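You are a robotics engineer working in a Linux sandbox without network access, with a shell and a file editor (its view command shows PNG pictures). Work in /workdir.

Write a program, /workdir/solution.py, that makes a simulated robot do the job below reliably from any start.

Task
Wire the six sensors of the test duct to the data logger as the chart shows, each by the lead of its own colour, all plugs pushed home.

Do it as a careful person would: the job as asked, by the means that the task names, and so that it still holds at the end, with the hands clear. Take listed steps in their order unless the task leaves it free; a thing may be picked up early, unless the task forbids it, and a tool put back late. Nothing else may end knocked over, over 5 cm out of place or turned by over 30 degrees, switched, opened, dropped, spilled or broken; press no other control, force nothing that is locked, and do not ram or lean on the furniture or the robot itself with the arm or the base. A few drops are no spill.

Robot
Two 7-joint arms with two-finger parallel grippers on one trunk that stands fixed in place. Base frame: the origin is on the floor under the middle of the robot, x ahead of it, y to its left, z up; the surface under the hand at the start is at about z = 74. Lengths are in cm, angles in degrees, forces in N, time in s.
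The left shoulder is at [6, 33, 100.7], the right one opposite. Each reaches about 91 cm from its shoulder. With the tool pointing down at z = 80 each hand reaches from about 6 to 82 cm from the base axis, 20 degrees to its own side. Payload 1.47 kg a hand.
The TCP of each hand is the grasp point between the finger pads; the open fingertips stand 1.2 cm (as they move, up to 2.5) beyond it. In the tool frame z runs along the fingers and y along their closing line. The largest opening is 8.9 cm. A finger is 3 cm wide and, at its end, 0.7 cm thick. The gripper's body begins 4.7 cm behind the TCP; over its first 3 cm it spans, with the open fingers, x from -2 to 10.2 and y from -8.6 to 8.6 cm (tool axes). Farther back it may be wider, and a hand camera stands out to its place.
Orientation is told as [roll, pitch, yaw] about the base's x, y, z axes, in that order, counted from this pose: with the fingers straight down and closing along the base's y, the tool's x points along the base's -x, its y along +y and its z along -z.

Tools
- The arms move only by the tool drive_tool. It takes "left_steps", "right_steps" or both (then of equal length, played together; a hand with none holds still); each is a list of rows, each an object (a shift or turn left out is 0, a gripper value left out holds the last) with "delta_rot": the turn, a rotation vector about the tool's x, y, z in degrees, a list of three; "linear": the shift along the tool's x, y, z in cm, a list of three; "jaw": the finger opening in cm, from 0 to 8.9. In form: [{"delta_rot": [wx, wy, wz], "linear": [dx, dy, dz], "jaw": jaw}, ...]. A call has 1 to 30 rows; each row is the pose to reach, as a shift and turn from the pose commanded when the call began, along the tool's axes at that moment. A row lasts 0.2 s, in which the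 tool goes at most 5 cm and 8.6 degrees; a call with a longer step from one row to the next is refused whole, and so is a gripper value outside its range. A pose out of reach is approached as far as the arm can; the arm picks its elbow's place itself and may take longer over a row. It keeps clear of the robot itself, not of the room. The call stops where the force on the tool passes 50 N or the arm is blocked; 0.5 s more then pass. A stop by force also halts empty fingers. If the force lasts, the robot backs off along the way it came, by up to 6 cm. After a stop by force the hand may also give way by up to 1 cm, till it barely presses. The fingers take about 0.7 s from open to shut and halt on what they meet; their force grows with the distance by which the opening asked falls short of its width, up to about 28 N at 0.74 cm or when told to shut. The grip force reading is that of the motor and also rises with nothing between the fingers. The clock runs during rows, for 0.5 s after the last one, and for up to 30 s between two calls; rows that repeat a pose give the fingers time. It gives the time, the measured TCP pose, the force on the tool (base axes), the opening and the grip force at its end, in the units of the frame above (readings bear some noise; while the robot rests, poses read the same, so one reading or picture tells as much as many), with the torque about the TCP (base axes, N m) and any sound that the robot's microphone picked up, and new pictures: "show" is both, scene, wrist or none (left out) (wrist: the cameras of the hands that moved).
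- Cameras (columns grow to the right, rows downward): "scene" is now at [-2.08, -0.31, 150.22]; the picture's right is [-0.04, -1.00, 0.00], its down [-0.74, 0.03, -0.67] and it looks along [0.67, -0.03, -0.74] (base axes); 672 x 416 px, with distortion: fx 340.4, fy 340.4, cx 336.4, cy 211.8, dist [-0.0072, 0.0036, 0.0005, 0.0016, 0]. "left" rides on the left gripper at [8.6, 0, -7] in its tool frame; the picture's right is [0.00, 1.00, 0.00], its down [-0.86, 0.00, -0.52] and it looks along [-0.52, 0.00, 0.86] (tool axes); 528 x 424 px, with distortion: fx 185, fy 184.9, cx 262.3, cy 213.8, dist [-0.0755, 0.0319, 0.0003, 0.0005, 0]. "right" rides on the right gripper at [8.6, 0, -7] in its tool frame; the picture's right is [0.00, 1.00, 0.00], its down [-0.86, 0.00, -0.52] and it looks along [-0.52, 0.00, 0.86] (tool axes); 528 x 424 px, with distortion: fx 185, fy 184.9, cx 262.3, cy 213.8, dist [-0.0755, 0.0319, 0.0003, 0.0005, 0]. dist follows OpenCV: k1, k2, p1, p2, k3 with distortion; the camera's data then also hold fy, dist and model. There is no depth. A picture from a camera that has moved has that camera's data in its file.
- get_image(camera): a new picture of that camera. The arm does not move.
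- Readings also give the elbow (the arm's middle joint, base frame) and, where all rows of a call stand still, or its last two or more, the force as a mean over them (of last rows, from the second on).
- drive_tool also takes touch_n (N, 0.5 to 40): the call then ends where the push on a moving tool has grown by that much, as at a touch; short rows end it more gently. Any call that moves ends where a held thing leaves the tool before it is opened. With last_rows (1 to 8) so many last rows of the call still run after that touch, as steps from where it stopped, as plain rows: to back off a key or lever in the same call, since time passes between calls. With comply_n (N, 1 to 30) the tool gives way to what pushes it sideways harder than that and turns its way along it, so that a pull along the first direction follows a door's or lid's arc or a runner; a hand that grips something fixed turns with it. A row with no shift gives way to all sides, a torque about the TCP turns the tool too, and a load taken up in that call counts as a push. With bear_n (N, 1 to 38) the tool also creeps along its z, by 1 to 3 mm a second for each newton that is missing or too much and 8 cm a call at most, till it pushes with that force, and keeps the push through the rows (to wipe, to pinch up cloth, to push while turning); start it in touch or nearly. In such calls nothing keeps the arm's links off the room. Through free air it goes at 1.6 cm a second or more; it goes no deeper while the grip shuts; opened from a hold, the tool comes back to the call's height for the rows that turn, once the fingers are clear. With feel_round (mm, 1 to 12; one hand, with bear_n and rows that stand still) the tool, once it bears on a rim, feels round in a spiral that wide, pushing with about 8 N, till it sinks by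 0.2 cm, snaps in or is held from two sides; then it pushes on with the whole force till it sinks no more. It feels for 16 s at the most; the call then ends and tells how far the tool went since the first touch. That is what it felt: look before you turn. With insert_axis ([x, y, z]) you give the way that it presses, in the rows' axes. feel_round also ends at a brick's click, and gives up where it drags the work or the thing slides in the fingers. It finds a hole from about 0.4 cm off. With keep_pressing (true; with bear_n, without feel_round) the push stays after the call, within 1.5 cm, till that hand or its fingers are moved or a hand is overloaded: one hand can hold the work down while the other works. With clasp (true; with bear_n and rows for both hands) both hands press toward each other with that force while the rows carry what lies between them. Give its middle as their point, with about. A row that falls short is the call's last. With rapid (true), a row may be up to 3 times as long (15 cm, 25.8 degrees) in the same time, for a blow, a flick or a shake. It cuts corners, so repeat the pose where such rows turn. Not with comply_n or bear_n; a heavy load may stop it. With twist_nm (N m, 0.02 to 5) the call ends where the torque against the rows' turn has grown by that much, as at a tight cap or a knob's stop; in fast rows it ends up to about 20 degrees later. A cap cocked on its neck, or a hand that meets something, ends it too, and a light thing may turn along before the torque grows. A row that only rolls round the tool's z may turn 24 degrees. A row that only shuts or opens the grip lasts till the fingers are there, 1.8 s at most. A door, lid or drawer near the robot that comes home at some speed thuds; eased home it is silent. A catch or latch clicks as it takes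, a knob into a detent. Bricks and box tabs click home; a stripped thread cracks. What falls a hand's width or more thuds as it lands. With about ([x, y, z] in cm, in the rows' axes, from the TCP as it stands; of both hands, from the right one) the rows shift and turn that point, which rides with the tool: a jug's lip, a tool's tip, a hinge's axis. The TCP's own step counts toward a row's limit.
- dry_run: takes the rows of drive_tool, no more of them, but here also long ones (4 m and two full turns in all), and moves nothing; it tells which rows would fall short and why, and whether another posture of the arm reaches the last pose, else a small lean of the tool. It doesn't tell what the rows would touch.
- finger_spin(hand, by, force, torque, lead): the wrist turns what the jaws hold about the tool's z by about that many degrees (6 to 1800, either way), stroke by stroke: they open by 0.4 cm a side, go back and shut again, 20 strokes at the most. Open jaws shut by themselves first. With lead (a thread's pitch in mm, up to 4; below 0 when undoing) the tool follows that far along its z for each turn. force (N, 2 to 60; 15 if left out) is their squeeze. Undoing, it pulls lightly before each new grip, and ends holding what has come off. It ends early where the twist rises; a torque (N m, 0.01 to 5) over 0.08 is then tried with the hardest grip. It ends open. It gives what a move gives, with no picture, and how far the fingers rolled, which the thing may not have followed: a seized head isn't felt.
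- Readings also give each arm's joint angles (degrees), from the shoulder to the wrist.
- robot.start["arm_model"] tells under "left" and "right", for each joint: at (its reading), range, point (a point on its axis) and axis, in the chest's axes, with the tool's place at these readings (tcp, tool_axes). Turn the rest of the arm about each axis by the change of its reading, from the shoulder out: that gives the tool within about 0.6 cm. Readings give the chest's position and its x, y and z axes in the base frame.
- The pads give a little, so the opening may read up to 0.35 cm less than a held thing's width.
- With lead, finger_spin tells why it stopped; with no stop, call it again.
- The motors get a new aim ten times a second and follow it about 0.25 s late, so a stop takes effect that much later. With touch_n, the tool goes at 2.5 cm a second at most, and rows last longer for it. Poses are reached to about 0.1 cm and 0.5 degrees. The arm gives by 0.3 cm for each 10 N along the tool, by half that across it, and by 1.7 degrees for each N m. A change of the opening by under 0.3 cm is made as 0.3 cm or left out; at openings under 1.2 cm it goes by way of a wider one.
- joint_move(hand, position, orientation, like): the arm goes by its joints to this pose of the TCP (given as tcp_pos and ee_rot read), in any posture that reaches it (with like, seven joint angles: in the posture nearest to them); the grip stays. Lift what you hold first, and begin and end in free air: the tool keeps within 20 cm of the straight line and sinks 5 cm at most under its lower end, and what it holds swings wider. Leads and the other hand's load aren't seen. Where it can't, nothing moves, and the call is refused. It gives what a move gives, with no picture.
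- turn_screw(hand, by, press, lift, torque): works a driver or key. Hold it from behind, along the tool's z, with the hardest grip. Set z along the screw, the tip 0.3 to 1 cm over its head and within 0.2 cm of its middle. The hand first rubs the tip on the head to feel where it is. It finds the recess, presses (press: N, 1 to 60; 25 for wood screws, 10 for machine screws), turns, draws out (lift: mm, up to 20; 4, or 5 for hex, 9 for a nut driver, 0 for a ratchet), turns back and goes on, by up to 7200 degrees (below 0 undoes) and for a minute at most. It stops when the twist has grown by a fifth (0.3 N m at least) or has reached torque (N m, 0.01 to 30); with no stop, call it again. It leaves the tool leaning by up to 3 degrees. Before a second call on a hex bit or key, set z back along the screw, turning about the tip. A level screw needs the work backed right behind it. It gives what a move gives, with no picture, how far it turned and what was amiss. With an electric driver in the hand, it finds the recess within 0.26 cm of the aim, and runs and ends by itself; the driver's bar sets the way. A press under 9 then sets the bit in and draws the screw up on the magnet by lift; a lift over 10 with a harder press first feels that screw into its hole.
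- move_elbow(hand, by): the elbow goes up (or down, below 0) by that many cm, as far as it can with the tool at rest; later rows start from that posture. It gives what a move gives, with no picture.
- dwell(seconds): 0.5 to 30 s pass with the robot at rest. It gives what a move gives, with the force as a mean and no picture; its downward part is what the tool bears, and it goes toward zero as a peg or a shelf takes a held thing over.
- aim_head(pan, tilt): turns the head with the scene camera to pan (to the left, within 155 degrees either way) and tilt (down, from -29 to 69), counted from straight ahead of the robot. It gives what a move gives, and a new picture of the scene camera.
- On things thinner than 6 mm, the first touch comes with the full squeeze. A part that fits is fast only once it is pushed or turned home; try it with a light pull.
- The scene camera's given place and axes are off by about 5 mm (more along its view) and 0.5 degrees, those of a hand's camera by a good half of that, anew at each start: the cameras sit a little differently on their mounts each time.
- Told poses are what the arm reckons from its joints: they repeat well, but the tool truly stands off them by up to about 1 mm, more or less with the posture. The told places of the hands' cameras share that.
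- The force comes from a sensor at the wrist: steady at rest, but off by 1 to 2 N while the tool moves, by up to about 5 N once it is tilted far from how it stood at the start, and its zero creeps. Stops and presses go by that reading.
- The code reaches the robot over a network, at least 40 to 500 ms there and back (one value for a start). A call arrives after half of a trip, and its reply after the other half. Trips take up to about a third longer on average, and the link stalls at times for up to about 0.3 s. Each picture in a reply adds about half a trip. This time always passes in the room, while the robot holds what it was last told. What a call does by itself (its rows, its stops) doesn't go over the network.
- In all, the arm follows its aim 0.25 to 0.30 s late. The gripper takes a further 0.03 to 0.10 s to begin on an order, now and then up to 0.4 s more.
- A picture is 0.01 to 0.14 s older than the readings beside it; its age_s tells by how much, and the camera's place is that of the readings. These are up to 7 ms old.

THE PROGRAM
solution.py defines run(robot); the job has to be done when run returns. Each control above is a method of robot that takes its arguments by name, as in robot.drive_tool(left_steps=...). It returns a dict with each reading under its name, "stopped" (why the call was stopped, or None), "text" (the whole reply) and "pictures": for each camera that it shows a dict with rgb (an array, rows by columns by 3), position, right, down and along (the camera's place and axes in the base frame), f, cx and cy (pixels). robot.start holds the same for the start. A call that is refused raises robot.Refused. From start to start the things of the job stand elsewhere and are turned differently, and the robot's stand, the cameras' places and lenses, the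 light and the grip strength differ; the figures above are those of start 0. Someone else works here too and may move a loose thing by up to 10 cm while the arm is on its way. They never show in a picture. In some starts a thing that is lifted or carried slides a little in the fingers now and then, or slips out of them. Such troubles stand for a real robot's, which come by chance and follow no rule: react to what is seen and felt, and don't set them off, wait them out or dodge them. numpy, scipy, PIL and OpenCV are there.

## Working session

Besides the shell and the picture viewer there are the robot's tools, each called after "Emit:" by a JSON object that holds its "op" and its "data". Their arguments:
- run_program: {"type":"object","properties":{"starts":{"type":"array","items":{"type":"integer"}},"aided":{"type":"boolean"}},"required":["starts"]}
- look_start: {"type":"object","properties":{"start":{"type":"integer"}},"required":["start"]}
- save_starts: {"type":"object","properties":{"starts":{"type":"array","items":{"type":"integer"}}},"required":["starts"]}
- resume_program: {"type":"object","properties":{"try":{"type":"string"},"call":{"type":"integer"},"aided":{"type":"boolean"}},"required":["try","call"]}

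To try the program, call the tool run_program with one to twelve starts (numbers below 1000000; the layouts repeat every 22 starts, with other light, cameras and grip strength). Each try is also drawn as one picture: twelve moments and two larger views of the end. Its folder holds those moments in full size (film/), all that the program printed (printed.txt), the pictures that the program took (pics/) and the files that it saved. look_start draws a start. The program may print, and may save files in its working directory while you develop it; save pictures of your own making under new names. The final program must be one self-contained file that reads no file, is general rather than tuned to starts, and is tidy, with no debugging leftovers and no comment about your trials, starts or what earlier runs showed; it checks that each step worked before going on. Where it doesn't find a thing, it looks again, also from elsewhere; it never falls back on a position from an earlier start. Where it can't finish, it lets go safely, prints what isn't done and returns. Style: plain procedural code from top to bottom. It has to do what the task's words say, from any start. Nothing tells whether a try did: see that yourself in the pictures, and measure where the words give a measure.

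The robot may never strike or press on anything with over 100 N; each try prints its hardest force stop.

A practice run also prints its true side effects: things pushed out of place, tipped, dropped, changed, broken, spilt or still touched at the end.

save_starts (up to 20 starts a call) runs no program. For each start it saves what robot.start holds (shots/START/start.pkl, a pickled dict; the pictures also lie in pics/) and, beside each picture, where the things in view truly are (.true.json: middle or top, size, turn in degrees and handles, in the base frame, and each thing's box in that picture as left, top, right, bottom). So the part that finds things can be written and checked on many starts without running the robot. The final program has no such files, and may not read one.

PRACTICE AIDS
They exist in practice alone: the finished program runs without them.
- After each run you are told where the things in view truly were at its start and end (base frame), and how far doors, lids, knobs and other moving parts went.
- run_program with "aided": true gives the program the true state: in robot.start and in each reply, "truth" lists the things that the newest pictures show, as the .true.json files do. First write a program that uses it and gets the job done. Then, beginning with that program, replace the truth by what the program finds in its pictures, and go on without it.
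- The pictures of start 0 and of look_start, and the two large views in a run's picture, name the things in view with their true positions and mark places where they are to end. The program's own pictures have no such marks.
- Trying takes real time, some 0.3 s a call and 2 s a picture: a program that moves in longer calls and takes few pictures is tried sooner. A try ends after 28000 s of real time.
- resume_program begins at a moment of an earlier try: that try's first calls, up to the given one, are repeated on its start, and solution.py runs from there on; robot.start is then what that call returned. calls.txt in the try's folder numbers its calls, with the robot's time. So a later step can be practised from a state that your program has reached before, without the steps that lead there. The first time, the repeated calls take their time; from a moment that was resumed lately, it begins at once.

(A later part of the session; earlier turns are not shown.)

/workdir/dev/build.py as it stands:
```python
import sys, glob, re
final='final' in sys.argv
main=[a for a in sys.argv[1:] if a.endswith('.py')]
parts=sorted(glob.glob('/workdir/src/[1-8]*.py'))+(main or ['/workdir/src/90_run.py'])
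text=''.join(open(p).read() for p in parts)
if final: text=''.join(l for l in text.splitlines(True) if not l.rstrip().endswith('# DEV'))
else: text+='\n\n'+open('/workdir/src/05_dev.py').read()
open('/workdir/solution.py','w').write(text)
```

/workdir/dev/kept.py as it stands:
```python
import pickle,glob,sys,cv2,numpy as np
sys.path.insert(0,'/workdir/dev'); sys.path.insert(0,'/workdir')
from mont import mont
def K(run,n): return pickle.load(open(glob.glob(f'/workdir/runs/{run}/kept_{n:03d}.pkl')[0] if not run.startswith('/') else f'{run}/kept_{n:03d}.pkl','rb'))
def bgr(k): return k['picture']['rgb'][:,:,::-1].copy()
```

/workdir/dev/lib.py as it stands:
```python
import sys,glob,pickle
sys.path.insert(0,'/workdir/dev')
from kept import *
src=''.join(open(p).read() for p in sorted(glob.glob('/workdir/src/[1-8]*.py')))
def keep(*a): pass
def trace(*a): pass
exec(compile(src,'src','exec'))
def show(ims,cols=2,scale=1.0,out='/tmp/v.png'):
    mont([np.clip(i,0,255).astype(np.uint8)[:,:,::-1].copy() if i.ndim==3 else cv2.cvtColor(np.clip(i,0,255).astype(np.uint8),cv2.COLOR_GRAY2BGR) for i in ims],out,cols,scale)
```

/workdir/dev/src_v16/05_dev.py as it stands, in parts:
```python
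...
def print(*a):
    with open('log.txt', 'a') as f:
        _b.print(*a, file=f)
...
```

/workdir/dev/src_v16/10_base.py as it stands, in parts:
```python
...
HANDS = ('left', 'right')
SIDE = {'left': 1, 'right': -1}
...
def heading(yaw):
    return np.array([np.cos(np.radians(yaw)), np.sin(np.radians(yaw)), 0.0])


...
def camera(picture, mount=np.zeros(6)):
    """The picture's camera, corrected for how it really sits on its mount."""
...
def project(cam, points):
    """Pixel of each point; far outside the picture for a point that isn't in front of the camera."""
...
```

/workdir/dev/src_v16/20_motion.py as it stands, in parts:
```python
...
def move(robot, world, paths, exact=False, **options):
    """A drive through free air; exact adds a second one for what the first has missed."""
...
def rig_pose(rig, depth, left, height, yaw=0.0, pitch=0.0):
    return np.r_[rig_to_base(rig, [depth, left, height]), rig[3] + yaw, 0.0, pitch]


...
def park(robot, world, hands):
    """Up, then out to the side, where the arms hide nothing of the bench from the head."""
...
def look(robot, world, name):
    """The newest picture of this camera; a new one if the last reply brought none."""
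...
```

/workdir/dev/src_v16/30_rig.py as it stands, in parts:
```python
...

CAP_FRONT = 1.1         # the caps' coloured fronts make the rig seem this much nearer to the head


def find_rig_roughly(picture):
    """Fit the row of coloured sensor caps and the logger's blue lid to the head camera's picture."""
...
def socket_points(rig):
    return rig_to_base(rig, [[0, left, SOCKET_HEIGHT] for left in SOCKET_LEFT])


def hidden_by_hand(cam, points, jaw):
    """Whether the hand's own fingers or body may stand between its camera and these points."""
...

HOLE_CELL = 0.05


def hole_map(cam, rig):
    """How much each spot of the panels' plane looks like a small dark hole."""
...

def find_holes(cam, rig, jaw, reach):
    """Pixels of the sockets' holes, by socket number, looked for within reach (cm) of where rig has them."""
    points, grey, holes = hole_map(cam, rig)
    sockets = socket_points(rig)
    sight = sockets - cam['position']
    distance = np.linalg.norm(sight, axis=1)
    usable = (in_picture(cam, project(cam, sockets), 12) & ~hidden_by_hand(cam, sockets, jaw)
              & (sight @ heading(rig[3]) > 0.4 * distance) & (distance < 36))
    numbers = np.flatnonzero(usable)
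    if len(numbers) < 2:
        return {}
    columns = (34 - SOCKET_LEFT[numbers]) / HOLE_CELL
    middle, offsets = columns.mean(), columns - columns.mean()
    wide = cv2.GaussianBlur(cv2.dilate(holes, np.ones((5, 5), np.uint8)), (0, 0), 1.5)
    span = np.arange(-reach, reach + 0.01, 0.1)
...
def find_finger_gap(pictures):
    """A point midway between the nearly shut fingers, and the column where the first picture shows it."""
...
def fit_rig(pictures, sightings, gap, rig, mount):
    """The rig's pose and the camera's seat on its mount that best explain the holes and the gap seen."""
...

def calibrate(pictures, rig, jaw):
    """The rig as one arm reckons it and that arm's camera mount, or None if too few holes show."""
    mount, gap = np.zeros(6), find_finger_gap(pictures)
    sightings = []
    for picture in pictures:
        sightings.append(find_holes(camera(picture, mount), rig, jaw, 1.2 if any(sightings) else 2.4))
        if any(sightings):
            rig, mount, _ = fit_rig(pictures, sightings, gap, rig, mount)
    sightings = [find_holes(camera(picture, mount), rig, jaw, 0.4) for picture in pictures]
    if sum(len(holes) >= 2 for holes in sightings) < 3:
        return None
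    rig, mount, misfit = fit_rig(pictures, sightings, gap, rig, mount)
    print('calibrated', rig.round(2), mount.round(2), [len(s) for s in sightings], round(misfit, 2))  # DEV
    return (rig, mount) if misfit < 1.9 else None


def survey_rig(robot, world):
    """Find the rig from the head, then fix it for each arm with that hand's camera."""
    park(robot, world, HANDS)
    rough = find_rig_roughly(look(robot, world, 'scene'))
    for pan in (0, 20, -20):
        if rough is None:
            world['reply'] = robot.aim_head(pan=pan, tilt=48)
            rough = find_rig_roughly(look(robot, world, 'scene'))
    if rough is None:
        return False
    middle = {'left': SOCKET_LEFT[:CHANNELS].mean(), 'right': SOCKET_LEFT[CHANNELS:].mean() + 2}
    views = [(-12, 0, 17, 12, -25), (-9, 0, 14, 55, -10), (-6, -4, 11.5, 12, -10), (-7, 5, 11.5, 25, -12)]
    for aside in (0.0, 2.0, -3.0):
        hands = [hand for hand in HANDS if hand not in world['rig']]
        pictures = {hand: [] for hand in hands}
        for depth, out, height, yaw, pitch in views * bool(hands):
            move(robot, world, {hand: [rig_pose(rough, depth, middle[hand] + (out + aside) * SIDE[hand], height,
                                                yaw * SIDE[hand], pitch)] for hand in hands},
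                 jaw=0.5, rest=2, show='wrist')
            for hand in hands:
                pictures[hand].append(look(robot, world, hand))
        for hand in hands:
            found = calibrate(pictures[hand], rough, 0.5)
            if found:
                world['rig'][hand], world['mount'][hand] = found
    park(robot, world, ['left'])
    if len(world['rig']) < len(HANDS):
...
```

View /tmp/v.png

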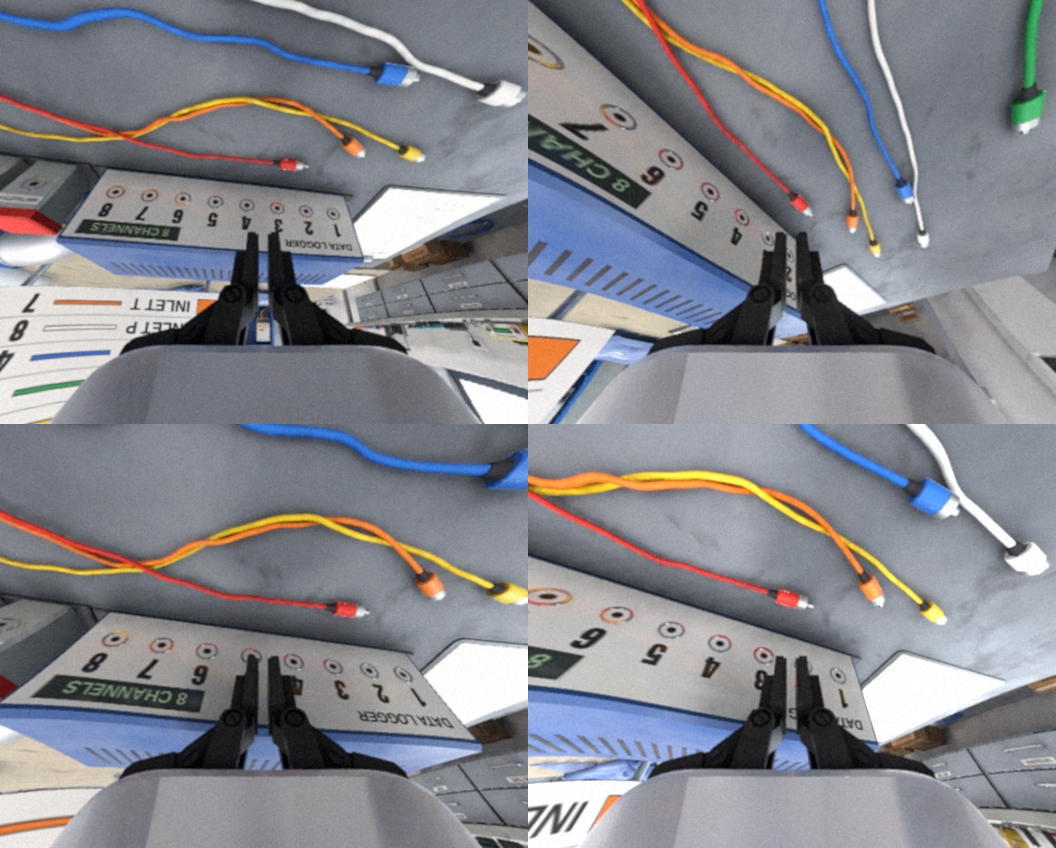

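```bash
cd /workdir && python3 - <<'E'
import sys; sys.path.insert(0,'/workdir/dev')
from lib import *
np.set_printoptions(suppress=True,precision=2,linewidth=160)
run='019_start82'
pics=[K(run,n)['picture'] for n in (1,3,5,7)]
rough=np.array([67.55,-4.9,74,-2.]); good=np.array([65.46,-5.14,73.98,-0.02])
print({k:v for k,v in pics[0].items() if k not in('rgb','tool')})
for r0 in (rough,good):
    print(calibrate(pics,r0,0.5))
    mount=np.zeros(6); gap=find_finger_gap(pics); rig=r0; S=[]
    for p in pics:
        S.append(find_holes(camera(p,mount),rig,0.5,1.2 if any(S) else 2.4))
        print('  ',{int(k):(v-project(camera(p),socket_points(good)[k])).round(1).tolist() for k,v in S[-1].items()})
        rig,mount,m=fit_rig(pics,S,gap,rig,mount); print(rig,mount,m)
ims=[]
for p in pics:
    pts,grey,holes=hole_map(camera(p),good); ims.append(grey[:,:800]); ims.append(255*holes[:,:800])
show(ims,1)
E
```

```text
{'position': array([45.39,  8.31, 93.49]), 'right': array([-0.17,  0.99,  0.  ]), 'down': array([0.55, 0.09, 0.83]), 'along': array([ 0.82,  0.14, -0.56]), 'f': 185.0, 'cx': 262.3, 'cy': 213.8, 'fy': 184.9, 'dist': array([-0.08,  0.03,  0.  ,  0.  ,  0.  ]), 'model': 'radial', 'age_s': 0.124}
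calibrated [65.47 -5.05 74.04 -0.54] [ 0.1  -2.11  2.39 -0.82 -0.34  0.32] [5, 4, 7, 4] 2.96
None
   {0: [2.6, 11.4], 1: [3.2, 11.5], 2: [2.1, 11.5], 4: [-0.5, 11.7], 5: [-2.3, 12.2], 6: [-2.8, 12.6], 7: [-4.9, 12.3]}
[66.56 -4.78 74.03 -0.25] [ 0.   -0.7   1.86  0.39  0.12  0.18] 1.1117198352842876
   {3: [-4.5, 21.7], 4: [-7.2, 23.7], 5: [-17.2, 20.8], 6: [-31.0, 15.2]}
[66.43 -4.5  74.03 -0.83] [-0.07 -0.94  2.08 -0.26  0.69  0.44] 3.2633871723579135
   {0: [20.5, 25.7], 1: [17.7, 26.9], 2: [12.2, 27.2], 3: [6.8, 26.6], 6: [-13.5, 27.8], 7: [-19.0, 27.2]}
[65.95 -4.8  74.02 -0.14] [-0.02 -1.83  2.58 -1.08 -0.09 -0.37] 3.717456869765874
   {0: [7.1, 25.7], 3: [-7.5, 27.6], 4: [-11.1, 27.2], 5: [-24.6, 28.4]}
[65.57 -4.87 74.03 -0.96] [ 0.07 -2.    2.59 -1.2  -0.28  0.16] 3.479546823883915
calibrated [65.41 -5.11 73.96  0.01] [ 0.    0.16 -0.21  0.07  0.01 -0.02] [9, 5, 8, 5] 0.46
(array([65.41, -5.11, 73.96,  0.01]), array([ 0.  ,  0.16, -0.21,  0.07,  0.01, -0.02]))
   {0: [-0.5, -1.3], 1: [-0.3, -1.4], 2: [-0.2, -1.4], 3: [0.1, -1.3], 4: [0.3, -1.4], 5: [0.6, -1.3], 6: [0.8, -1.4], 7: [1.2, -1.3], 8: [2.2, -1.3]}
[65.36 -5.16 73.99  0.01] [ 0.    0.11 -0.3  -0.06 -0.01 -0.02] 0.10751229595003003
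   {3: [0.8, -1.5], 4: [1.3, -1.4], 5: [2.0, -1.2], 6: [2.9, -0.8], 7: [5.8, 0.4]}
[65.4  -5.13 73.97 -0.01] [-0.01  0.12 -0.26 -0.06  0.04 -0.01] 0.2676047795071088
   {0: [-0.8, -2.0], 1: [-0.6, -2.1], 2: [-0.4, -2.1], 3: [0.0, -2.1], 5: [0.9, -2.2], 6: [1.3, -2.3], 7: [2.0, -2.4], 8: [4.1, -2.2]}
[65.41 -5.1  73.96 -0.02] [ 0.    0.16 -0.21  0.03  0.01 -0.  ] 0.47801144211164376
   {0: [-0.2, -2.0], 3: [0.9, -2.2], 4: [1.5, -2.2], 5: [2.3, -2.2], 6: [3.7, -2.1]}
[65.42 -5.11 73.96  0.01] [ 0.    0.17 -0.21  0.07  0.01 -0.02] 0.456567956105737
```

View /tmp/v.png

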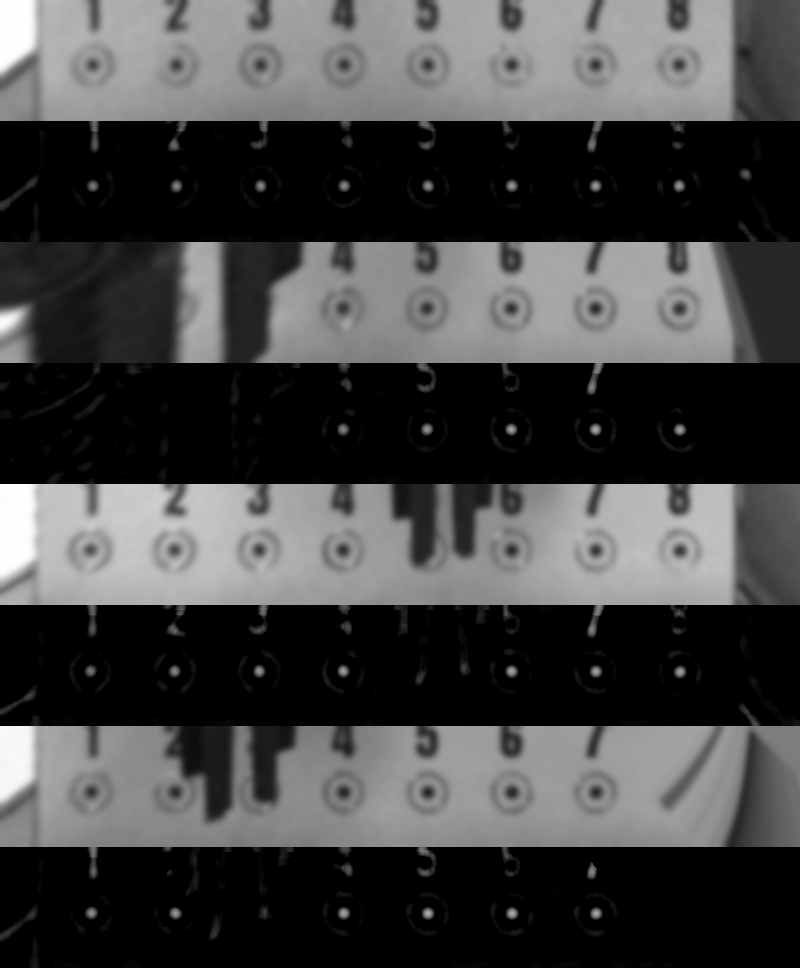

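```bash
cd /workdir && python3 - <<'E'
p='src/30_rig.py'; s=open(p).read()
a=s.index('def calibrate'); b=s.index('def survey_rig')
s=s[:a]+'''def calibrate_from(pictures, gap, rig):
    """The rig, the camera's mount and their misfit, as found from this first guess of the rig."""
    mount, sightings = np.zeros(6), []
    for picture in pictures:
        sightings.append(find_holes(camera(picture, mount), rig, 1.2 if any(sightings) else 2.0))
        if any(sightings):
            rig, mount, _ = fit_rig(pictures, sightings, gap, rig, mount)
    sightings = [find_holes(camera(picture, mount), rig, 0.4) for picture in pictures]
    if sum(len(holes) >= 2 for holes in sightings) < 3:
        return rig, mount, np.inf
    return fit_rig(pictures, sightings, gap, rig, mount)


def calibrate(pictures, rough):
    """The rig as one arm reckons it and that arm's camera mount, or None if the holes seen don't fit."""
    gap, fits = find_finger_gap(pictures), []
    for deeper in (0.5, -2.0, 3.0, -4.5):
        fits.append(calibrate_from(pictures, gap, rough + np.r_[deeper * heading(rough[3]), 0]))
        print('calibrated', deeper, *(np.round(part, 2) for part in fits[-1]))  # DEV
        if fits[-1][2] < 0.9:
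            break
    rig, mount, misfit = min(fits, key=lambda fit: fit[2])
    return (rig, mount) if misfit < 1.6 else None


'''+s[b:]
s=s.replace("def find_holes(cam, rig, jaw, reach):","def find_holes(cam, rig, reach):").replace("~hidden_by_hand(cam, sockets, jaw)","~hidden_by_hand(cam, sockets, SURVEY_JAW)")
s=s.replace("HOLE_CELL = 0.05\n\n\n","")
s=s.replace("seem this much nearer to the head\n","seem this much nearer to the head\nSURVEY_JAW = 0.5        # the fingers hide little, and the gap between them marks their middle\nHOLE_CELL = 0.05\n")
s=s.replace("jaw=0.5, rest=2","jaw=SURVEY_JAW, rest=2")
a=s.index("    for aside in (0.0, 2.0, -3.0):")
s=s[:a]+'''    guess = rough
    for aside in (0.0, 2.0, -3.0, 4.0):
        hands = [hand for hand in HANDS if hand not in world['rig']]
        pictures = {hand: [] for hand in hands}
        for depth, out, height, yaw, pitch in views * bool(hands):
            move(robot, world, {hand: [rig_pose(guess, depth, middle[hand] + (out + aside) * SIDE[hand], height,
                                                yaw * SIDE[hand], pitch)] for hand in hands},
                 jaw=SURVEY_JAW, rest=2, show='wrist')
            for hand in hands:
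                pictures[hand].append(look(robot, world, hand))
        for hand in reversed(hands):
            found = calibrate(pictures[hand], guess)
            if found:
                world['rig'][hand], world['mount'][hand] = found
                guess = found[0] - np.r_[0.5 * heading(guess[3]), 0]
    park(robot, world, ['left'])
    if len(world['rig']) < len(HANDS) or np.linalg.norm((world['rig']['left'] - world['rig']['right'])[:3]) > 1:
        return False
    world['head_error'] = (rough - world['rig']['left'])[:3] + CAP_FRONT * heading(rough[3])
    return True
'''
open(p,'w').write(s)
E
cat > dev/t_cal.py <<'E'
import sys,io,contextlib; sys.path.insert(0,'/workdir/dev')
from lib import *
from multiprocessing import Pool
np.set_printoptions(suppress=True,precision=2,linewidth=160)
def job(a):
    run,h,seed=a
    pics=[K(run,n+(h=='right'))['picture'] for n in (1,3,5,7)]
    good=K(run,9)['world']['rig']['right']
    r=np.random.default_rng(seed); err=np.array([r.uniform(-4.5,3.5),r.uniform(-1.7,1.7),0,r.uniform(-2.5,2.5)])
    f=io.StringIO()
    with contextlib.redirect_stdout(f): c=calibrate(pics,good+err)
    L=f.getvalue().strip().split('\n')
    return run,h,err,None if c is None else c[0]-good,[l.split()[-1] for l in L]
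jobs=[(run.split('/')[-1],h,100*i+j+7*(h=='left')) for i,run in enumerate(sorted(glob.glob('/workdir/runs/01[59]_*'))) for h in HANDS for j in range(int(sys.argv[1]))]
with Pool() as p: R=p.map(job,jobs)
bad=0
for r in R:
    if r[3] is None or np.abs(r[3][:3]).max()>0.25: print(*r); bad+=1
print(len(R),bad,np.bincount([len(r[4]) for r in R]))
E
nproc; time python3 dev/t_cal.py 4
```

```text
2
015_start22 left [0.5  1.35 0.   1.38] [0.18 0.29 0.   0.22] ['0.5']
015_start22 left [-1.88  1.66  0.   -0.91] [0.18 0.29 0.   0.22] ['0.5']
015_start22 left [ 2.46 -0.72  0.    0.52] [0.18 0.29 0.   0.22] ['0.5']
015_start22 left [ 3.15 -0.99  0.    1.64] [0.18 0.29 0.   0.22] ['0.5']
104 4 [ 0 92  6  6]
real	0m36.301s
user	1m3.974s
sys	0m3.608s
```

```bash
cd /workdir && python3 dev/build.py && cp -r src dev/src_v17
```

```text
(no output)
```

Emit:
{"op": "run_program", "data": {"starts": [82,68,70,73,75,77,79,81,84,85,86,87], "aided": true}}

```text
start 82: the program ran to its end; ended at 674 s after 395 calls; force stops 0; side effects: none; picture: runs/020_start82/film.png
truly, at the start (base frame, cm): red lead middle [56.4, -17.6, 74.6]; red plug middle [61.1, 17.4, 74.7], turned 3.0 degrees; red plug middle [52.7, -52.6, 74.7], turned 179.0 degrees; yellow lead middle [58.2, -3.2, 74.3]; yellow plug middle [56.6, 32.3, 74.7], turned 170.0 degrees; yellow plug middle [60.4, -39.0, 74.7], turned 2.0 degrees; green lead middle [40.6, -16.4, 74.3]; green plug middle [38.1, 20.9, 74.7], turned 4.0 degrees; green plug middle [43.0, -53.7, 74.7], turned -176.0 degrees; blue lead middle [53.7, -11.8, 74.4]; blue plug middle [49.4, 23.5, 74.7], turned 2.0 degrees; blue plug middle [60.1, -47.0, 74.7], turned -175.0 degrees; white lead middle [45.4, -1.7, 74.4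]; white plug middle [49.5, 34.6, 74.7], turned -7.0 degrees; white plug middle [39.2, -37.7, 74.7], turned 169.0 degrees; orange lead middle [55.4, -10.8, 74.5]
truly, at the end (base frame, cm): red lead middle [53.0, -7.6, 76.2]; red plug middle [64.4, 15.9, 79.0], turned -81.0 degrees; red plug middle [64.5, -14.0, 79.0], turned -89.0 degrees; yellow lead middle [50.9, 1.7, 76.8]; yellow plug middle [64.4, 24.3, 79.0], turned -89.0 degrees; yellow plug middle [64.5, -20.0, 79.0], turned 92.0 degrees; green lead middle [46.3, -9.9, 76.0]; green plug middle [64.4, 3.3, 79.0], turned 90.0 degrees; green plug middle [64.4, -26.0, 79.0], turned 90.0 degrees; blue lead middle [50.9, -9.1, 75.6]; blue plug middle [64.4, 11.7, 79.0], turned -89.0 degrees; blue plug middle [64.4, -32.0, 78.9], turned -98.0 degrees; white lead middle [47.5, -18.8, 75.7]; white plug middle [64.3, -5.1, 79.0], turned -89.0 degrees; white plug middle [64.5, -38.0, 79.0], turned -92.0 degrees; orange lead middle [52.4, -16.0, 76.3]
DONE 12 tries 13 gaps [0.05, -0.05, -0.0, -0.1, -0.05, 0.1, -0.0, -0.0, 0.15, -0.05, -0.1, -0.0]

start 68: the program ran to its end; ended at 598 s after 309 calls; force stops 0; side effects: none; picture: runs/020_start68/film.png
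truly, at the start (base frame, cm): red lead middle [48.3, 2.9, 74.3]; red plug middle [46.5, 38.7, 74.7], turned -177.0 degrees; red plug middle [50.2, -32.8, 74.7], turned 3.0 degrees; yellow lead middle [61.0, 3.6, 74.4]; yellow plug middle [54.3, 38.9, 74.7], turned 10.0 degrees; yellow plug middle [68.2, -31.7, 74.7], turned -178.0 degrees; green lead middle [41.0, -7.1, 74.3]; green plug middle [42.1, 30.3, 74.7], turned 178.0 degrees; green plug middle [39.9, -44.5, 74.7], turned -2.0 degrees; blue lead middle [67.4, -6.6, 74.4]; blue plug middle [68.5, 28.8, 74.7], turned -2.0 degrees; blue plug middle [64.6, -41.7, 74.7], turned -175.0 degrees; white lead middle [50.4, -7.2, 74.3]; white plug middle [54.8, 28.3, 74.7], turned 157.0 degrees; white plug middle [52.2, -43.7, 74.7], turned 4.0 degrees; orange lead middle [60.9, -7.9, 74.3]
truly, at the end (base frame, cm): red lead middle [52.0, 5.8, 75.9]; red plug middle [69.4, 20.9, 79.0], turned -88.0 degrees; red plug middle [69.5, -9.0, 79.0], turned -91.0 degrees; yellow lead middle [54.2, 6.1, 75.7]; yellow plug middle [69.5, 29.3, 79.0], turned -87.0 degrees; yellow plug middle [69.4, -15.0, 79.0], turned -91.0 degrees; green lead middle [51.0, -6.2, 76.2]; green plug middle [69.4, 8.3, 79.0], turned -127.0 degrees; green plug middle [69.5, -21.0, 79.0], turned -90.0 degrees; blue lead middle [55.8, -7.7, 75.8]; blue plug middle [69.4, 16.7, 79.0], turned -83.0 degrees; blue plug middle [69.5, -27.0, 79.0], turned -90.0 degrees; white lead middle [52.4, -14.7, 75.8]; white plug middle [69.5, -0.1, 79.0], turned -89.0 degrees; white plug middle [69.4, -33.0, 79.0], turned 90.0 degrees; orange lead middle [55.8, -13.3, 76.0]
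DONE 12 tries 12 gaps [0.05, -0.1, -0.0, -0.0, 0.1, -0.1, 0.05, -0.1, 0.05, 0.05, -0.0, 0.05]

start 70: the program ran to its end; ended at 494 s after 301 calls; force stops 0; side effects: none; picture: runs/020_start70/film.png
truly, at the start (base frame, cm): red lead middle [50.4, 0.1, 74.3]; red plug middle [50.0, 35.9, 74.7], turned -175.0 degrees; red plug middle [50.4, -35.7, 74.7], turned 0.0 degrees; yellow lead middle [57.1, 9.0, 74.4]; yellow plug middle [52.8, 45.3, 74.7], turned -173.0 degrees; yellow plug middle [67.6, -25.0, 74.7], turned 38.0 degrees; green lead middle [47.1, -8.7, 74.5]; green plug middle [41.1, 27.6, 74.7], turned 7.0 degrees; green plug middle [50.5, -45.3, 74.7], turned -173.0 degrees; blue lead middle [53.5, -4.9, 74.3]; blue plug middle [48.9, 30.4, 74.7], turned 14.0 degrees; blue plug middle [54.2, -40.6, 74.7], turned -179.0 degrees; white lead middle [46.4, 5.0, 74.3]; white plug middle [46.2, 41.1, 74.7], turned 0.0 degrees; white plug middle [45.4, -30.9, 74.7], turned -174.0 degrees; orange lead middle [62.0, -0.4, 74.3]
truly, at the end (base frame, cm): red lead middle [53.2, 6.4, 75.9]; red plug middle [69.4, 25.9, 79.0], turned -47.0 degrees; red plug middle [69.4, -4.0, 79.0], turned -91.0 degrees; yellow lead middle [54.1, 11.0, 75.6]; yellow plug middle [69.5, 34.3, 79.0], turned -88.0 degrees; yellow plug middle [69.4, -10.0, 79.0], turned 94.0 degrees; green lead middle [51.7, -3.8, 76.0]; green plug middle [69.5, 13.3, 79.0], turned -89.0 degrees; green plug middle [69.5, -16.0, 79.0], turned -89.0 degrees; blue lead middle [54.6, -0.8, 75.8]; blue plug middle [69.3, 21.7, 79.0], turned -87.0 degrees; blue plug middle [69.4, -22.0, 79.0], turned -92.0 degrees; white lead middle [52.0, -9.9, 75.9]; white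 plug middle [69.4, 4.9, 79.0], turned -89.0 degrees; white plug middle [69.5, -28.0, 79.0], turned -92.0 degrees; orange lead middle [54.6, -11.7, 75.8]
DONE 12 tries 12 gaps [-0.0, -0.1, -0.0, -0.0, -0.1, -0.1, 0.1, -0.0, 0.15, -0.0, -0.0, -0.0]

start 73: the program ran to its end; ended at 549 s after 330 calls; force stops 0; side effects: none; picture: runs/020_start73/film.png
truly, at the start (base frame, cm): red lead middle [57.7, -27.3, 74.4]; red plug middle [58.1, 8.3, 74.7], turned -3.0 degrees; red plug middle [58.6, -63.0, 74.7], turned -178.0 degrees; yellow lead middle [57.7, -2.0, 74.4]; yellow plug middle [50.6, 33.7, 74.7], turned 9.0 degrees; yellow plug middle [64.7, -37.9, 74.7], turned -169.0 degrees; green lead middle [49.7, -25.2, 74.3]; green plug middle [51.9, 12.2, 74.7], turned 177.0 degrees; green plug middle [47.6, -62.5, 74.7], turned -3.0 degrees; blue lead middle [64.3, -12.6, 74.3]; blue plug middle [61.8, 23.1, 74.7], turned 3.0 degrees; blue plug middle [66.8, -48.3, 74.7], turned 2.0 degrees; white lead middle [46.2, -8.5, 74.3]; white plug middle [48.2, 28.0, 74.7], turned -3.0 degrees; white plug middle [44.2, -45.0, 74.7], turned 177.0 degrees; orange lead middle [55.4, -13.3, 74.4]
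truly, at the end (base frame, cm): red lead middle [55.5, -11.3, 75.9]; red plug middle [69.5, 10.9, 79.0], turned 88.0 degrees; red plug middle [69.4, -19.0, 79.0], turned -87.0 degrees; yellow lead middle [55.2, -1.9, 75.8]; yellow plug middle [69.5, 19.3, 79.0], turned -90.0 degrees; yellow plug middle [69.5, -25.0, 79.0], turned -94.0 degrees; green lead middle [51.7, -17.0, 75.6]; green plug middle [69.4, -1.7, 79.0], turned 87.0 degrees; green plug middle [69.5, -31.0, 79.0], turned 91.0 degrees; blue lead middle [56.0, -16.5, 75.7]; blue plug middle [69.4, 6.7, 79.0], turned -88.0 degrees; blue plug middle [69.5, -37.0, 79.0], turned -92.0 degrees; white lead middle [51.9, -26.4, 76.0]; white plug middle [69.5, -10.1, 79.0], turned -91.0 degrees; white plug middle [69.5, -43.0, 79.0], turned -91.0 degrees; orange lead middle [55.6, -22.4, 76.0]
DONE 12 tries 12 gaps [0.05, -0.0, -0.0, -0.0, -0.0, -0.05, -0.0, -0.0, -0.15, -0.0, -0.1, 0.1]

start 75: the program ran to its end; ended at 530 s after 328 calls; force stops 0; side effects: none; picture: runs/020_start75/film.png
truly, at the start (base frame, cm): red lead middle [57.3, -24.3, 74.3]; red plug middle [58.6, 11.4, 74.7], turned 178.0 degrees; red plug middle [56.0, -60.1, 74.7], turned -2.0 degrees; yellow lead middle [61.6, -20.9, 74.3]; yellow plug middle [62.7, 15.6, 74.7], turned 178.0 degrees; yellow plug middle [60.5, -57.5, 74.7], turned -2.0 degrees; green lead middle [36.2, -21.4, 74.3]; green plug middle [37.2, 15.9, 74.7], turned 179.0 degrees; green plug middle [35.3, -58.8, 74.7], turned -2.0 degrees; blue lead middle [54.5, -4.8, 74.5]; blue plug middle [49.9, 30.3, 74.7], turned 5.0 degrees; blue plug middle [58.3, -40.0, 74.7], turned -170.0 degrees; white lead middle [41.7, -10.4,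 74.3]; white plug middle [41.8, 26.2, 74.7], turned 0.0 degrees; white plug middle [41.7, -47.0, 74.7], turned 180.0 degrees; orange lead middle [55.0, -2.0, 74.3]
truly, at the end (base frame, cm): red lead middle [49.8, -9.4, 75.9]; red plug middle [64.5, 10.9, 79.0], turned 88.0 degrees; red plug middle [64.4, -19.1, 79.0], turned 93.0 degrees; yellow lead middle [49.6, -5.8, 76.0]; yellow plug middle [64.4, 19.2, 79.0], turned -82.0 degrees; yellow plug middle [64.5, -25.0, 79.0], turned -94.0 degrees; green lead middle [46.0, -17.0, 76.0]; green plug middle [64.4, -1.7, 79.0], turned -89.0 degrees; green plug middle [64.4, -31.0, 79.0], turned -90.0 degrees; blue lead middle [49.6, -14.1, 75.9]; blue plug middle [64.5, 6.7, 79.0], turned -88.0 degrees; blue plug middle [64.4, -37.0, 79.0], turned -93.0 degrees; white lead middle [47.0, -25.6, 76.0]; white plug middle [64.5, -10.1, 79.0], turned -90.0 degrees; white plug middle [64.5, -43.0, 79.0], turned -91.0 degrees; orange lead middle [50.5, -22.2, 76.0]
DONE 12 tries 12 gaps [-0.05, -0.0, 0.1, -0.05, -0.0, -0.0, -0.0, -0.0, -0.15, -0.05, -0.1, -0.15]

start 77: the program ran to its end; ended at 640 s after 358 calls; force stops 0; side effects: none; picture: runs/020_start77/film.png
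truly, at the start (base frame, cm): red lead middle [50.9, -29.2, 74.3]; red plug middle [51.8, 6.6, 74.7], turned 177.0 degrees; red plug middle [51.2, -65.0, 74.7], turned 0.0 degrees; yellow lead middle [60.2, -18.6, 74.4]; yellow plug middle [56.9, 17.6, 74.7], turned 3.0 degrees; yellow plug middle [60.6, -54.8, 74.7], turned 174.0 degrees; green lead middle [34.9, -24.5, 74.3]; green plug middle [34.4, 12.9, 74.7], turned -179.0 degrees; green plug middle [35.5, -61.8, 74.7], turned 1.0 degrees; blue lead middle [52.1, -14.6, 74.4]; blue plug middle [49.3, 19.8, 74.7], turned 169.0 degrees; blue plug middle [54.7, -49.5, 74.7], turned 5.0 degrees; white lead middle [42.0, -9.1, 74.3]; white plug middle [41.6, 27.5, 74.7], turned 1.0 degrees; white plug middle [42.4, -45.6, 74.7], turned -179.0 degrees; orange lead middle [60.3, -19.1, 74.3]
truly, at the end (base frame, cm): red lead middle [47.2, -10.8, 75.8]; red plug middle [64.5, 5.9, 79.0], turned 88.0 degrees; red plug middle [64.4, -24.0, 79.0], turned 93.0 degrees; yellow lead middle [59.0, -13.6, 76.0]; yellow plug middle [64.4, 14.2, 79.0], turned -87.0 degrees; yellow plug middle [64.4, -30.0, 79.0], turned 89.0 degrees; green lead middle [46.2, -22.2, 76.0]; green plug middle [64.4, -6.7, 79.0], turned -82.0 degrees; green plug middle [64.5, -36.0, 79.0], turned -89.0 degrees; blue lead middle [49.2, -19.9, 75.7]; blue plug middle [64.3, 1.7, 79.0], turned -83.0 degrees; blue plug middle [64.4, -42.0, 79.0], turned 93.0 degrees; white lead middle [47.0, -31.2, 75.9]; white plug middle [64.4, -15.1, 79.0], turned -90.0 degrees; white plug middle [64.4, -48.0, 79.0], turned 116.0 degrees; orange lead middle [58.6, -26.0, 75.7]
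DONE 12 tries 13 gaps [-0.0, -0.0, 0.05, -0.0, 0.1, -0.2, 0.1, -0.0, 0.15, -0.0, -0.15, -0.1]

start 79: the program ran to its end; ended at 504 s after 327 calls; force stops 0; side effects: none; picture: runs/020_start79/film.png
truly, at the start (base frame, cm): red lead middle [59.6, -20.7, 74.4]; red plug middle [65.9, 14.3, 74.7], turned 161.0 degrees; red plug middle [56.4, -56.3, 74.7], turned -1.0 degrees; yellow lead middle [61.1, -0.5, 74.3]; yellow plug middle [59.4, 35.7, 74.7], turned -177.0 degrees; yellow plug middle [63.4, -36.8, 74.7], turned -2.0 degrees; green lead middle [44.7, 2.1, 74.3]; green plug middle [45.5, 39.4, 74.7], turned 179.0 degrees; green plug middle [44.0, -35.3, 74.7], turned -1.0 degrees; blue lead middle [56.6, -11.3, 74.3]; blue plug middle [52.8, 24.2, 74.7], turned -172.0 degrees; blue plug middle [62.5, -46.5, 74.7], turned 9.0 degrees; white lead middle [52.0, -18.4, 74.3]; white plug middle [51.1, 18.1, 74.7], turned 3.0 degrees; white plug middle [52.0, -55.0, 74.7], turned -180.0 degrees; orange lead middle [64.7, -9.7, 74.3]
truly, at the end (base frame, cm): red lead middle [55.7, -6.6, 76.1]; red plug middle [69.4, 15.9, 79.0], turned 89.0 degrees; red plug middle [69.4, -14.0, 79.0], turned 92.0 degrees; yellow lead middle [55.0, 3.6, 75.6]; yellow plug middle [69.4, 24.2, 78.9], turned -83.0 degrees; yellow plug middle [69.4, -20.0, 79.0], turned -93.0 degrees; green lead middle [51.4, -10.2, 75.7]; green plug middle [69.5, 3.3, 79.0], turned -89.0 degrees; green plug middle [69.5, -26.0, 79.0], turned -92.0 degrees; blue lead middle [54.7, -10.7, 75.8]; blue plug middle [69.5, 11.7, 79.0], turned -90.0 degrees; blue plug middle [69.5, -32.0, 79.0], turned -105.0 degrees; white lead middle [51.8, -21.4, 75.9];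 white plug middle [69.5, -5.1, 79.0], turned -90.0 degrees; white plug middle [69.4, -38.0, 79.0], turned -93.0 degrees; orange lead middle [60.6, -18.1, 75.9]
DONE 12 tries 12 gaps [-0.1, -0.0, 0.05, -0.0, -0.1, -0.1, -0.1, -0.05, -0.05, 0.05, -0.05, -0.15]

start 81: the program ran to its end; ended at 515 s after 335 calls; force stops 0; side effects: none; picture: runs/020_start81/film.png
truly, at the start (base frame, cm): red lead middle [53.1, -4.5, 74.3]; red plug middle [54.8, 31.2, 74.7], turned 177.0 degrees; red plug middle [51.3, -40.2, 74.7], turned -2.0 degrees; yellow lead middle [49.3, -1.8, 74.3]; yellow plug middle [50.7, 34.2, 74.7], turned -172.0 degrees; yellow plug middle [47.3, -37.1, 74.7], turned -167.0 degrees; green lead middle [42.3, -6.8, 74.3]; green plug middle [41.3, 30.6, 74.7], turned -178.0 degrees; green plug middle [43.3, -44.1, 74.7], turned 1.0 degrees; blue lead middle [53.7, -13.5, 74.3]; blue plug middle [56.3, 22.2, 74.7], turned -9.0 degrees; blue plug middle [52.2, -49.2, 74.7], turned 178.0 degrees; white lead middle [47.8, -22.2, 74.4]; white plug middle [45.3, 13.9, 74.7], turned 176.0 degrees; white plug middle [51.8, -58.4, 74.7], turned 5.0 degrees; orange lead middle [64.2, -16.2, 74.3]
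truly, at the end (base frame, cm): red lead middle [53.2, -8.2, 76.1]; red plug middle [69.5, 10.9, 79.0], turned -88.0 degrees; red plug middle [69.4, -19.0, 79.0], turned -89.0 degrees; yellow lead middle [53.7, -4.5, 75.8]; yellow plug middle [69.4, 19.3, 78.9], turned -84.0 degrees; yellow plug middle [69.4, -25.0, 78.9], turned -97.0 degrees; green lead middle [51.8, -14.7, 75.9]; green plug middle [69.4, -1.7, 79.0], turned -89.0 degrees; green plug middle [69.4, -31.0, 79.0], turned 107.0 degrees; blue lead middle [54.9, -13.7, 75.7]; blue plug middle [69.4, 6.7, 79.0], turned -88.0 degrees; blue plug middle [69.5, -37.0, 79.0], turned -139.0 degrees; white lead middle [52.5, -25.8, 75.7]; white plug middle [69.4, -10.1, 79.0], turned -89.0 degrees; white plug middle [69.4, -43.0, 78.9], turned 95.0 degrees; orange lead middle [53.3, -26.6, 77.0]
DONE 12 tries 13 gaps [-0.0, -0.1, 0.15, 0.1, -0.0, -0.0, -0.0, -0.1, 0.05, 0.15, -0.05, -0.05]

start 84: the program ran to its end; ended at 733 s after 361 calls; force stops 0; side effects: none; picture: runs/020_start84/film.png
truly, at the start (base frame, cm): red lead middle [44.3, -12.2, 74.4]; red plug middle [45.6, 23.2, 74.7], turned 0.0 degrees; red plug middle [44.0, -47.7, 74.7], turned -180.0 degrees; yellow lead middle [58.5, -21.1, 74.4]; yellow plug middle [47.7, 13.0, 74.7], turned 38.0 degrees; yellow plug middle [63.1, -57.3, 74.7], turned -173.0 degrees; green lead middle [34.7, -5.2, 74.3]; green plug middle [34.5, 32.2, 74.7], turned -179.0 degrees; green plug middle [35.0, -42.5, 74.7], turned 0.0 degrees; blue lead middle [45.0, -4.0, 74.4]; blue plug middle [42.0, 31.1, 74.7], turned 177.0 degrees; blue plug middle [47.8, -39.0, 74.7], turned 8.0 degrees; white lead middle [38.1, -12.5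, 74.3]; white plug middle [37.8, 24.0, 74.7], turned 1.0 degrees; white plug middle [38.5, -49.1, 74.7], turned -179.0 degrees; orange lead middle [53.5, -1.1, 74.3]
truly, at the end (base frame, cm): red lead middle [50.2, -7.7, 75.8]; red plug middle [64.5, 10.9, 79.0], turned -89.0 degrees; red plug middle [64.5, -19.0, 79.0], turned -89.0 degrees; yellow lead middle [58.4, -5.9, 75.6]; yellow plug middle [64.4, 19.3, 79.1], turned -94.0 degrees; yellow plug middle [64.5, -25.0, 79.0], turned -93.0 degrees; green lead middle [46.2, -15.0, 75.7]; green plug middle [64.5, -1.7, 79.0], turned -89.0 degrees; green plug middle [64.4, -31.0, 78.9], turned -96.0 degrees; blue lead middle [50.0, -14.6, 75.7]; blue plug middle [64.4, 6.7, 79.0], turned -88.0 degrees; blue plug middle [64.4, -37.0, 79.0], turned 93.0 degrees; white lead middle [47.3, -24.8, 75.9]; white plug middle [64.5, -10.1, 79.0], turned 90.0 degrees; white plug middle [64.5, -43.0, 79.0], turned 92.0 degrees; orange lead middle [49.2, -24.8, 75.5]
DONE 12 tries 14 gaps [-0.1, -0.1, -0.15, -0.05, -0.05, -0.0, -0.0, 0.05, -0.05, 0.05, -0.05, -0.0]

start 85: the program ran to its end; ended at 463 s after 309 calls; force stops 0; side effects: none; picture: runs/020_start85/film.png
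truly, at the start (base frame, cm): red lead middle [41.7, 10.5, 74.4]; red plug middle [36.8, 45.7, 74.7], turned -171.0 degrees; red plug middle [45.7, -24.7, 74.7], turned 1.0 degrees; yellow lead middle [57.4, 6.8, 74.3]; yellow plug middle [56.9, 43.3, 74.7], turned -179.0 degrees; yellow plug middle [58.0, -29.8, 74.7], turned 1.0 degrees; green lead middle [43.2, -9.6, 74.3]; green plug middle [31.1, 25.3, 74.5], turned 22.0 degrees; green plug middle [49.0, -46.4, 74.7], turned -173.0 degrees; blue lead middle [60.0, -0.1, 74.3]; blue plug middle [59.7, 35.7, 74.7], turned 0.0 degrees; blue plug middle [60.3, -35.9, 74.7], turned -6.0 degrees; white lead middle [44.3, -3.5, 74.4]; white plug middle [42.1, 32.3, 74.7], turned 17.0 degrees; white plug middle [42.5, -39.8, 74.7], turned -179.0 degrees; orange lead middle [53.1, 13.7, 74.3]
truly, at the end (base frame, cm): red lead middle [46.9, 9.9, 75.8]; red plug middle [64.4, 25.9, 78.9], turned 85.0 degrees; red plug middle [64.3, -4.0, 78.9], turned 97.0 degrees; yellow lead middle [50.9, 8.8, 75.5]; yellow plug middle [64.4, 34.3, 78.9], turned -85.0 degrees; yellow plug middle [64.4, -10.0, 79.0], turned -85.0 degrees; green lead middle [46.3, -2.4, 75.9]; green plug middle [64.4, 13.3, 79.0], turned -88.0 degrees; green plug middle [64.4, -16.0, 79.0], turned -91.0 degrees; blue lead middle [50.2, 2.2, 75.7]; blue plug middle [64.4, 21.7, 79.0], turned -83.0 degrees; blue plug middle [64.5, -22.0, 79.0], turned 92.0 degrees; white lead middle [47.5, -8.9, 75.7]; white plug middle [64.5, 4.9, 79.0], turned -88.0 degrees; white plug middle [64.4, -28.0, 79.0], turned -94.0 degrees; orange lead middle [48.8, -9.7, 75.8]
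DONE 12 tries 13 gaps [0.1, 0.2, 0.05, 0.05, -0.05, -0.0, 0.05, -0.0, -0.05, 0.05, 0.05, -0.0]

start 86: the program ran to its end; ended at 521 s after 314 calls; force stops 0; side effects: none; picture: runs/020_start86/film.png
truly, at the start (base frame, cm): red lead middle [57.5, -20.6, 74.3]; red plug middle [55.6, 15.1, 74.7], turned -177.0 degrees; red plug middle [59.5, -56.3, 74.7], turned 3.0 degrees; yellow lead middle [66.7, -2.1, 74.4]; yellow plug middle [63.0, 34.1, 74.7], turned 5.0 degrees; yellow plug middle [68.8, -38.5, 74.7], turned -176.0 degrees; green lead middle [45.5, -0.2, 74.4]; green plug middle [48.9, 37.0, 74.7], turned -179.0 degrees; green plug middle [43.1, -37.5, 74.7], turned -4.0 degrees; blue lead middle [52.2, -11.7, 74.3]; blue plug middle [51.3, 24.1, 74.7], turned 0.0 degrees; blue plug middle [52.9, -47.4, 74.7], turned -1.0 degrees; white lead middle [47.4, 0.8, 74.3]; white plug middle [43.3, 36.0, 74.7], turned -12.0 degrees; white plug middle [51.2, -35.1, 74.7], turned -176.0 degrees; orange lead middle [65.2, -10.1, 74.3]
truly, at the end (base frame, cm): red lead middle [58.8, -7.3, 77.0]; red plug middle [69.5, 15.9, 79.0], turned -90.0 degrees; red plug middle [69.4, -14.0, 79.0], turned -89.0 degrees; yellow lead middle [54.4, 3.0, 75.7]; yellow plug middle [69.5, 24.3, 79.0], turned -88.0 degrees; yellow plug middle [69.5, -20.0, 79.0], turned 92.0 degrees; green lead middle [52.4, -7.6, 76.1]; green plug middle [69.4, 3.3, 79.0], turned 90.0 degrees; green plug middle [69.5, -26.0, 79.0], turned 90.0 degrees; blue lead middle [54.3, -10.5, 76.1]; blue plug middle [69.4, 11.7, 79.0], turned -90.0 degrees; blue plug middle [69.4, -32.0, 79.0], turned -92.0 degrees; white lead middle [53.5, -17.3, 75.7]; white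 plug middle [69.4, -5.1, 79.0], turned -90.0 degrees; white plug middle [69.5, -38.0, 79.0], turned -93.0 degrees; orange lead middle [59.0, -17.4, 76.1]
DONE 12 tries 12 gaps [-0.1, -0.0, -0.15, -0.05, -0.0, -0.1, -0.1, -0.0, 0.25, -0.05, -0.1, -0.0]

start 87: the program ran to its end; ended at 526 s after 304 calls; force stops 0; side effects: none; picture: runs/020_start87/film.png
truly, at the start (base frame, cm): red lead middle [49.8, -0.9, 74.4]; red plug middle [50.6, 34.6, 74.7], turned -2.0 degrees; red plug middle [50.0, -36.4, 74.7], turned -173.0 degrees; yellow lead middle [66.5, -5.6, 74.5]; yellow plug middle [58.8, 29.8, 74.7], turned 23.0 degrees; yellow plug middle [69.1, -42.1, 74.7], turned -176.0 degrees; green lead middle [51.1, 9.3, 74.4]; green plug middle [56.6, 46.2, 74.7], turned 176.0 degrees; green plug middle [47.7, -27.3, 74.7], turned 9.0 degrees; blue lead middle [54.1, 0.0, 74.4]; blue plug middle [53.8, 35.7, 74.7], turned -170.0 degrees; blue plug middle [54.7, -35.8, 74.7], turned 3.0 degrees; white lead middle [49.3, -9.7, 74.4]; white plug middle [45.0, 26.4, 74.7], turned -175.0 degrees; white plug middle [54.9, -45.8, 74.7], turned 6.0 degrees; orange lead middle [63.3, 0.1, 74.3]
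truly, at the end (base frame, cm): red lead middle [52.2, 8.7, 75.8]; red plug middle [69.5, 25.9, 79.0], turned -88.0 degrees; red plug middle [69.4, -4.0, 78.9], turned -94.0 degrees; yellow lead middle [54.2, 10.3, 75.7]; yellow plug middle [69.4, 34.3, 79.0], turned -89.0 degrees; yellow plug middle [69.5, -10.0, 79.0], turned -90.0 degrees; green lead middle [52.2, 2.1, 76.0]; green plug middle [69.4, 13.3, 79.0], turned 91.0 degrees; green plug middle [69.5, -16.0, 79.0], turned 91.0 degrees; blue lead middle [55.0, -1.4, 75.8]; blue plug middle [69.4, 21.7, 79.0], turned -89.0 degrees; blue plug middle [69.5, -22.0, 79.0], turned -91.0 degrees; white lead middle [53.9, -7.9, 75.8]; white plug middle [69.3, 4.9, 78.9], turned -83.0 degrees; white plug middle [69.5, -28.0, 79.0], turned 92.0 degrees; orange lead middle [59.6, -6.9, 76.2]
DONE 12 tries 12 gaps [-0.05, 0.05, 0.1, -0.1, -0.0, -0.1, -0.0, -0.1, 0.2, -0.05, -0.05, -0.1]
```

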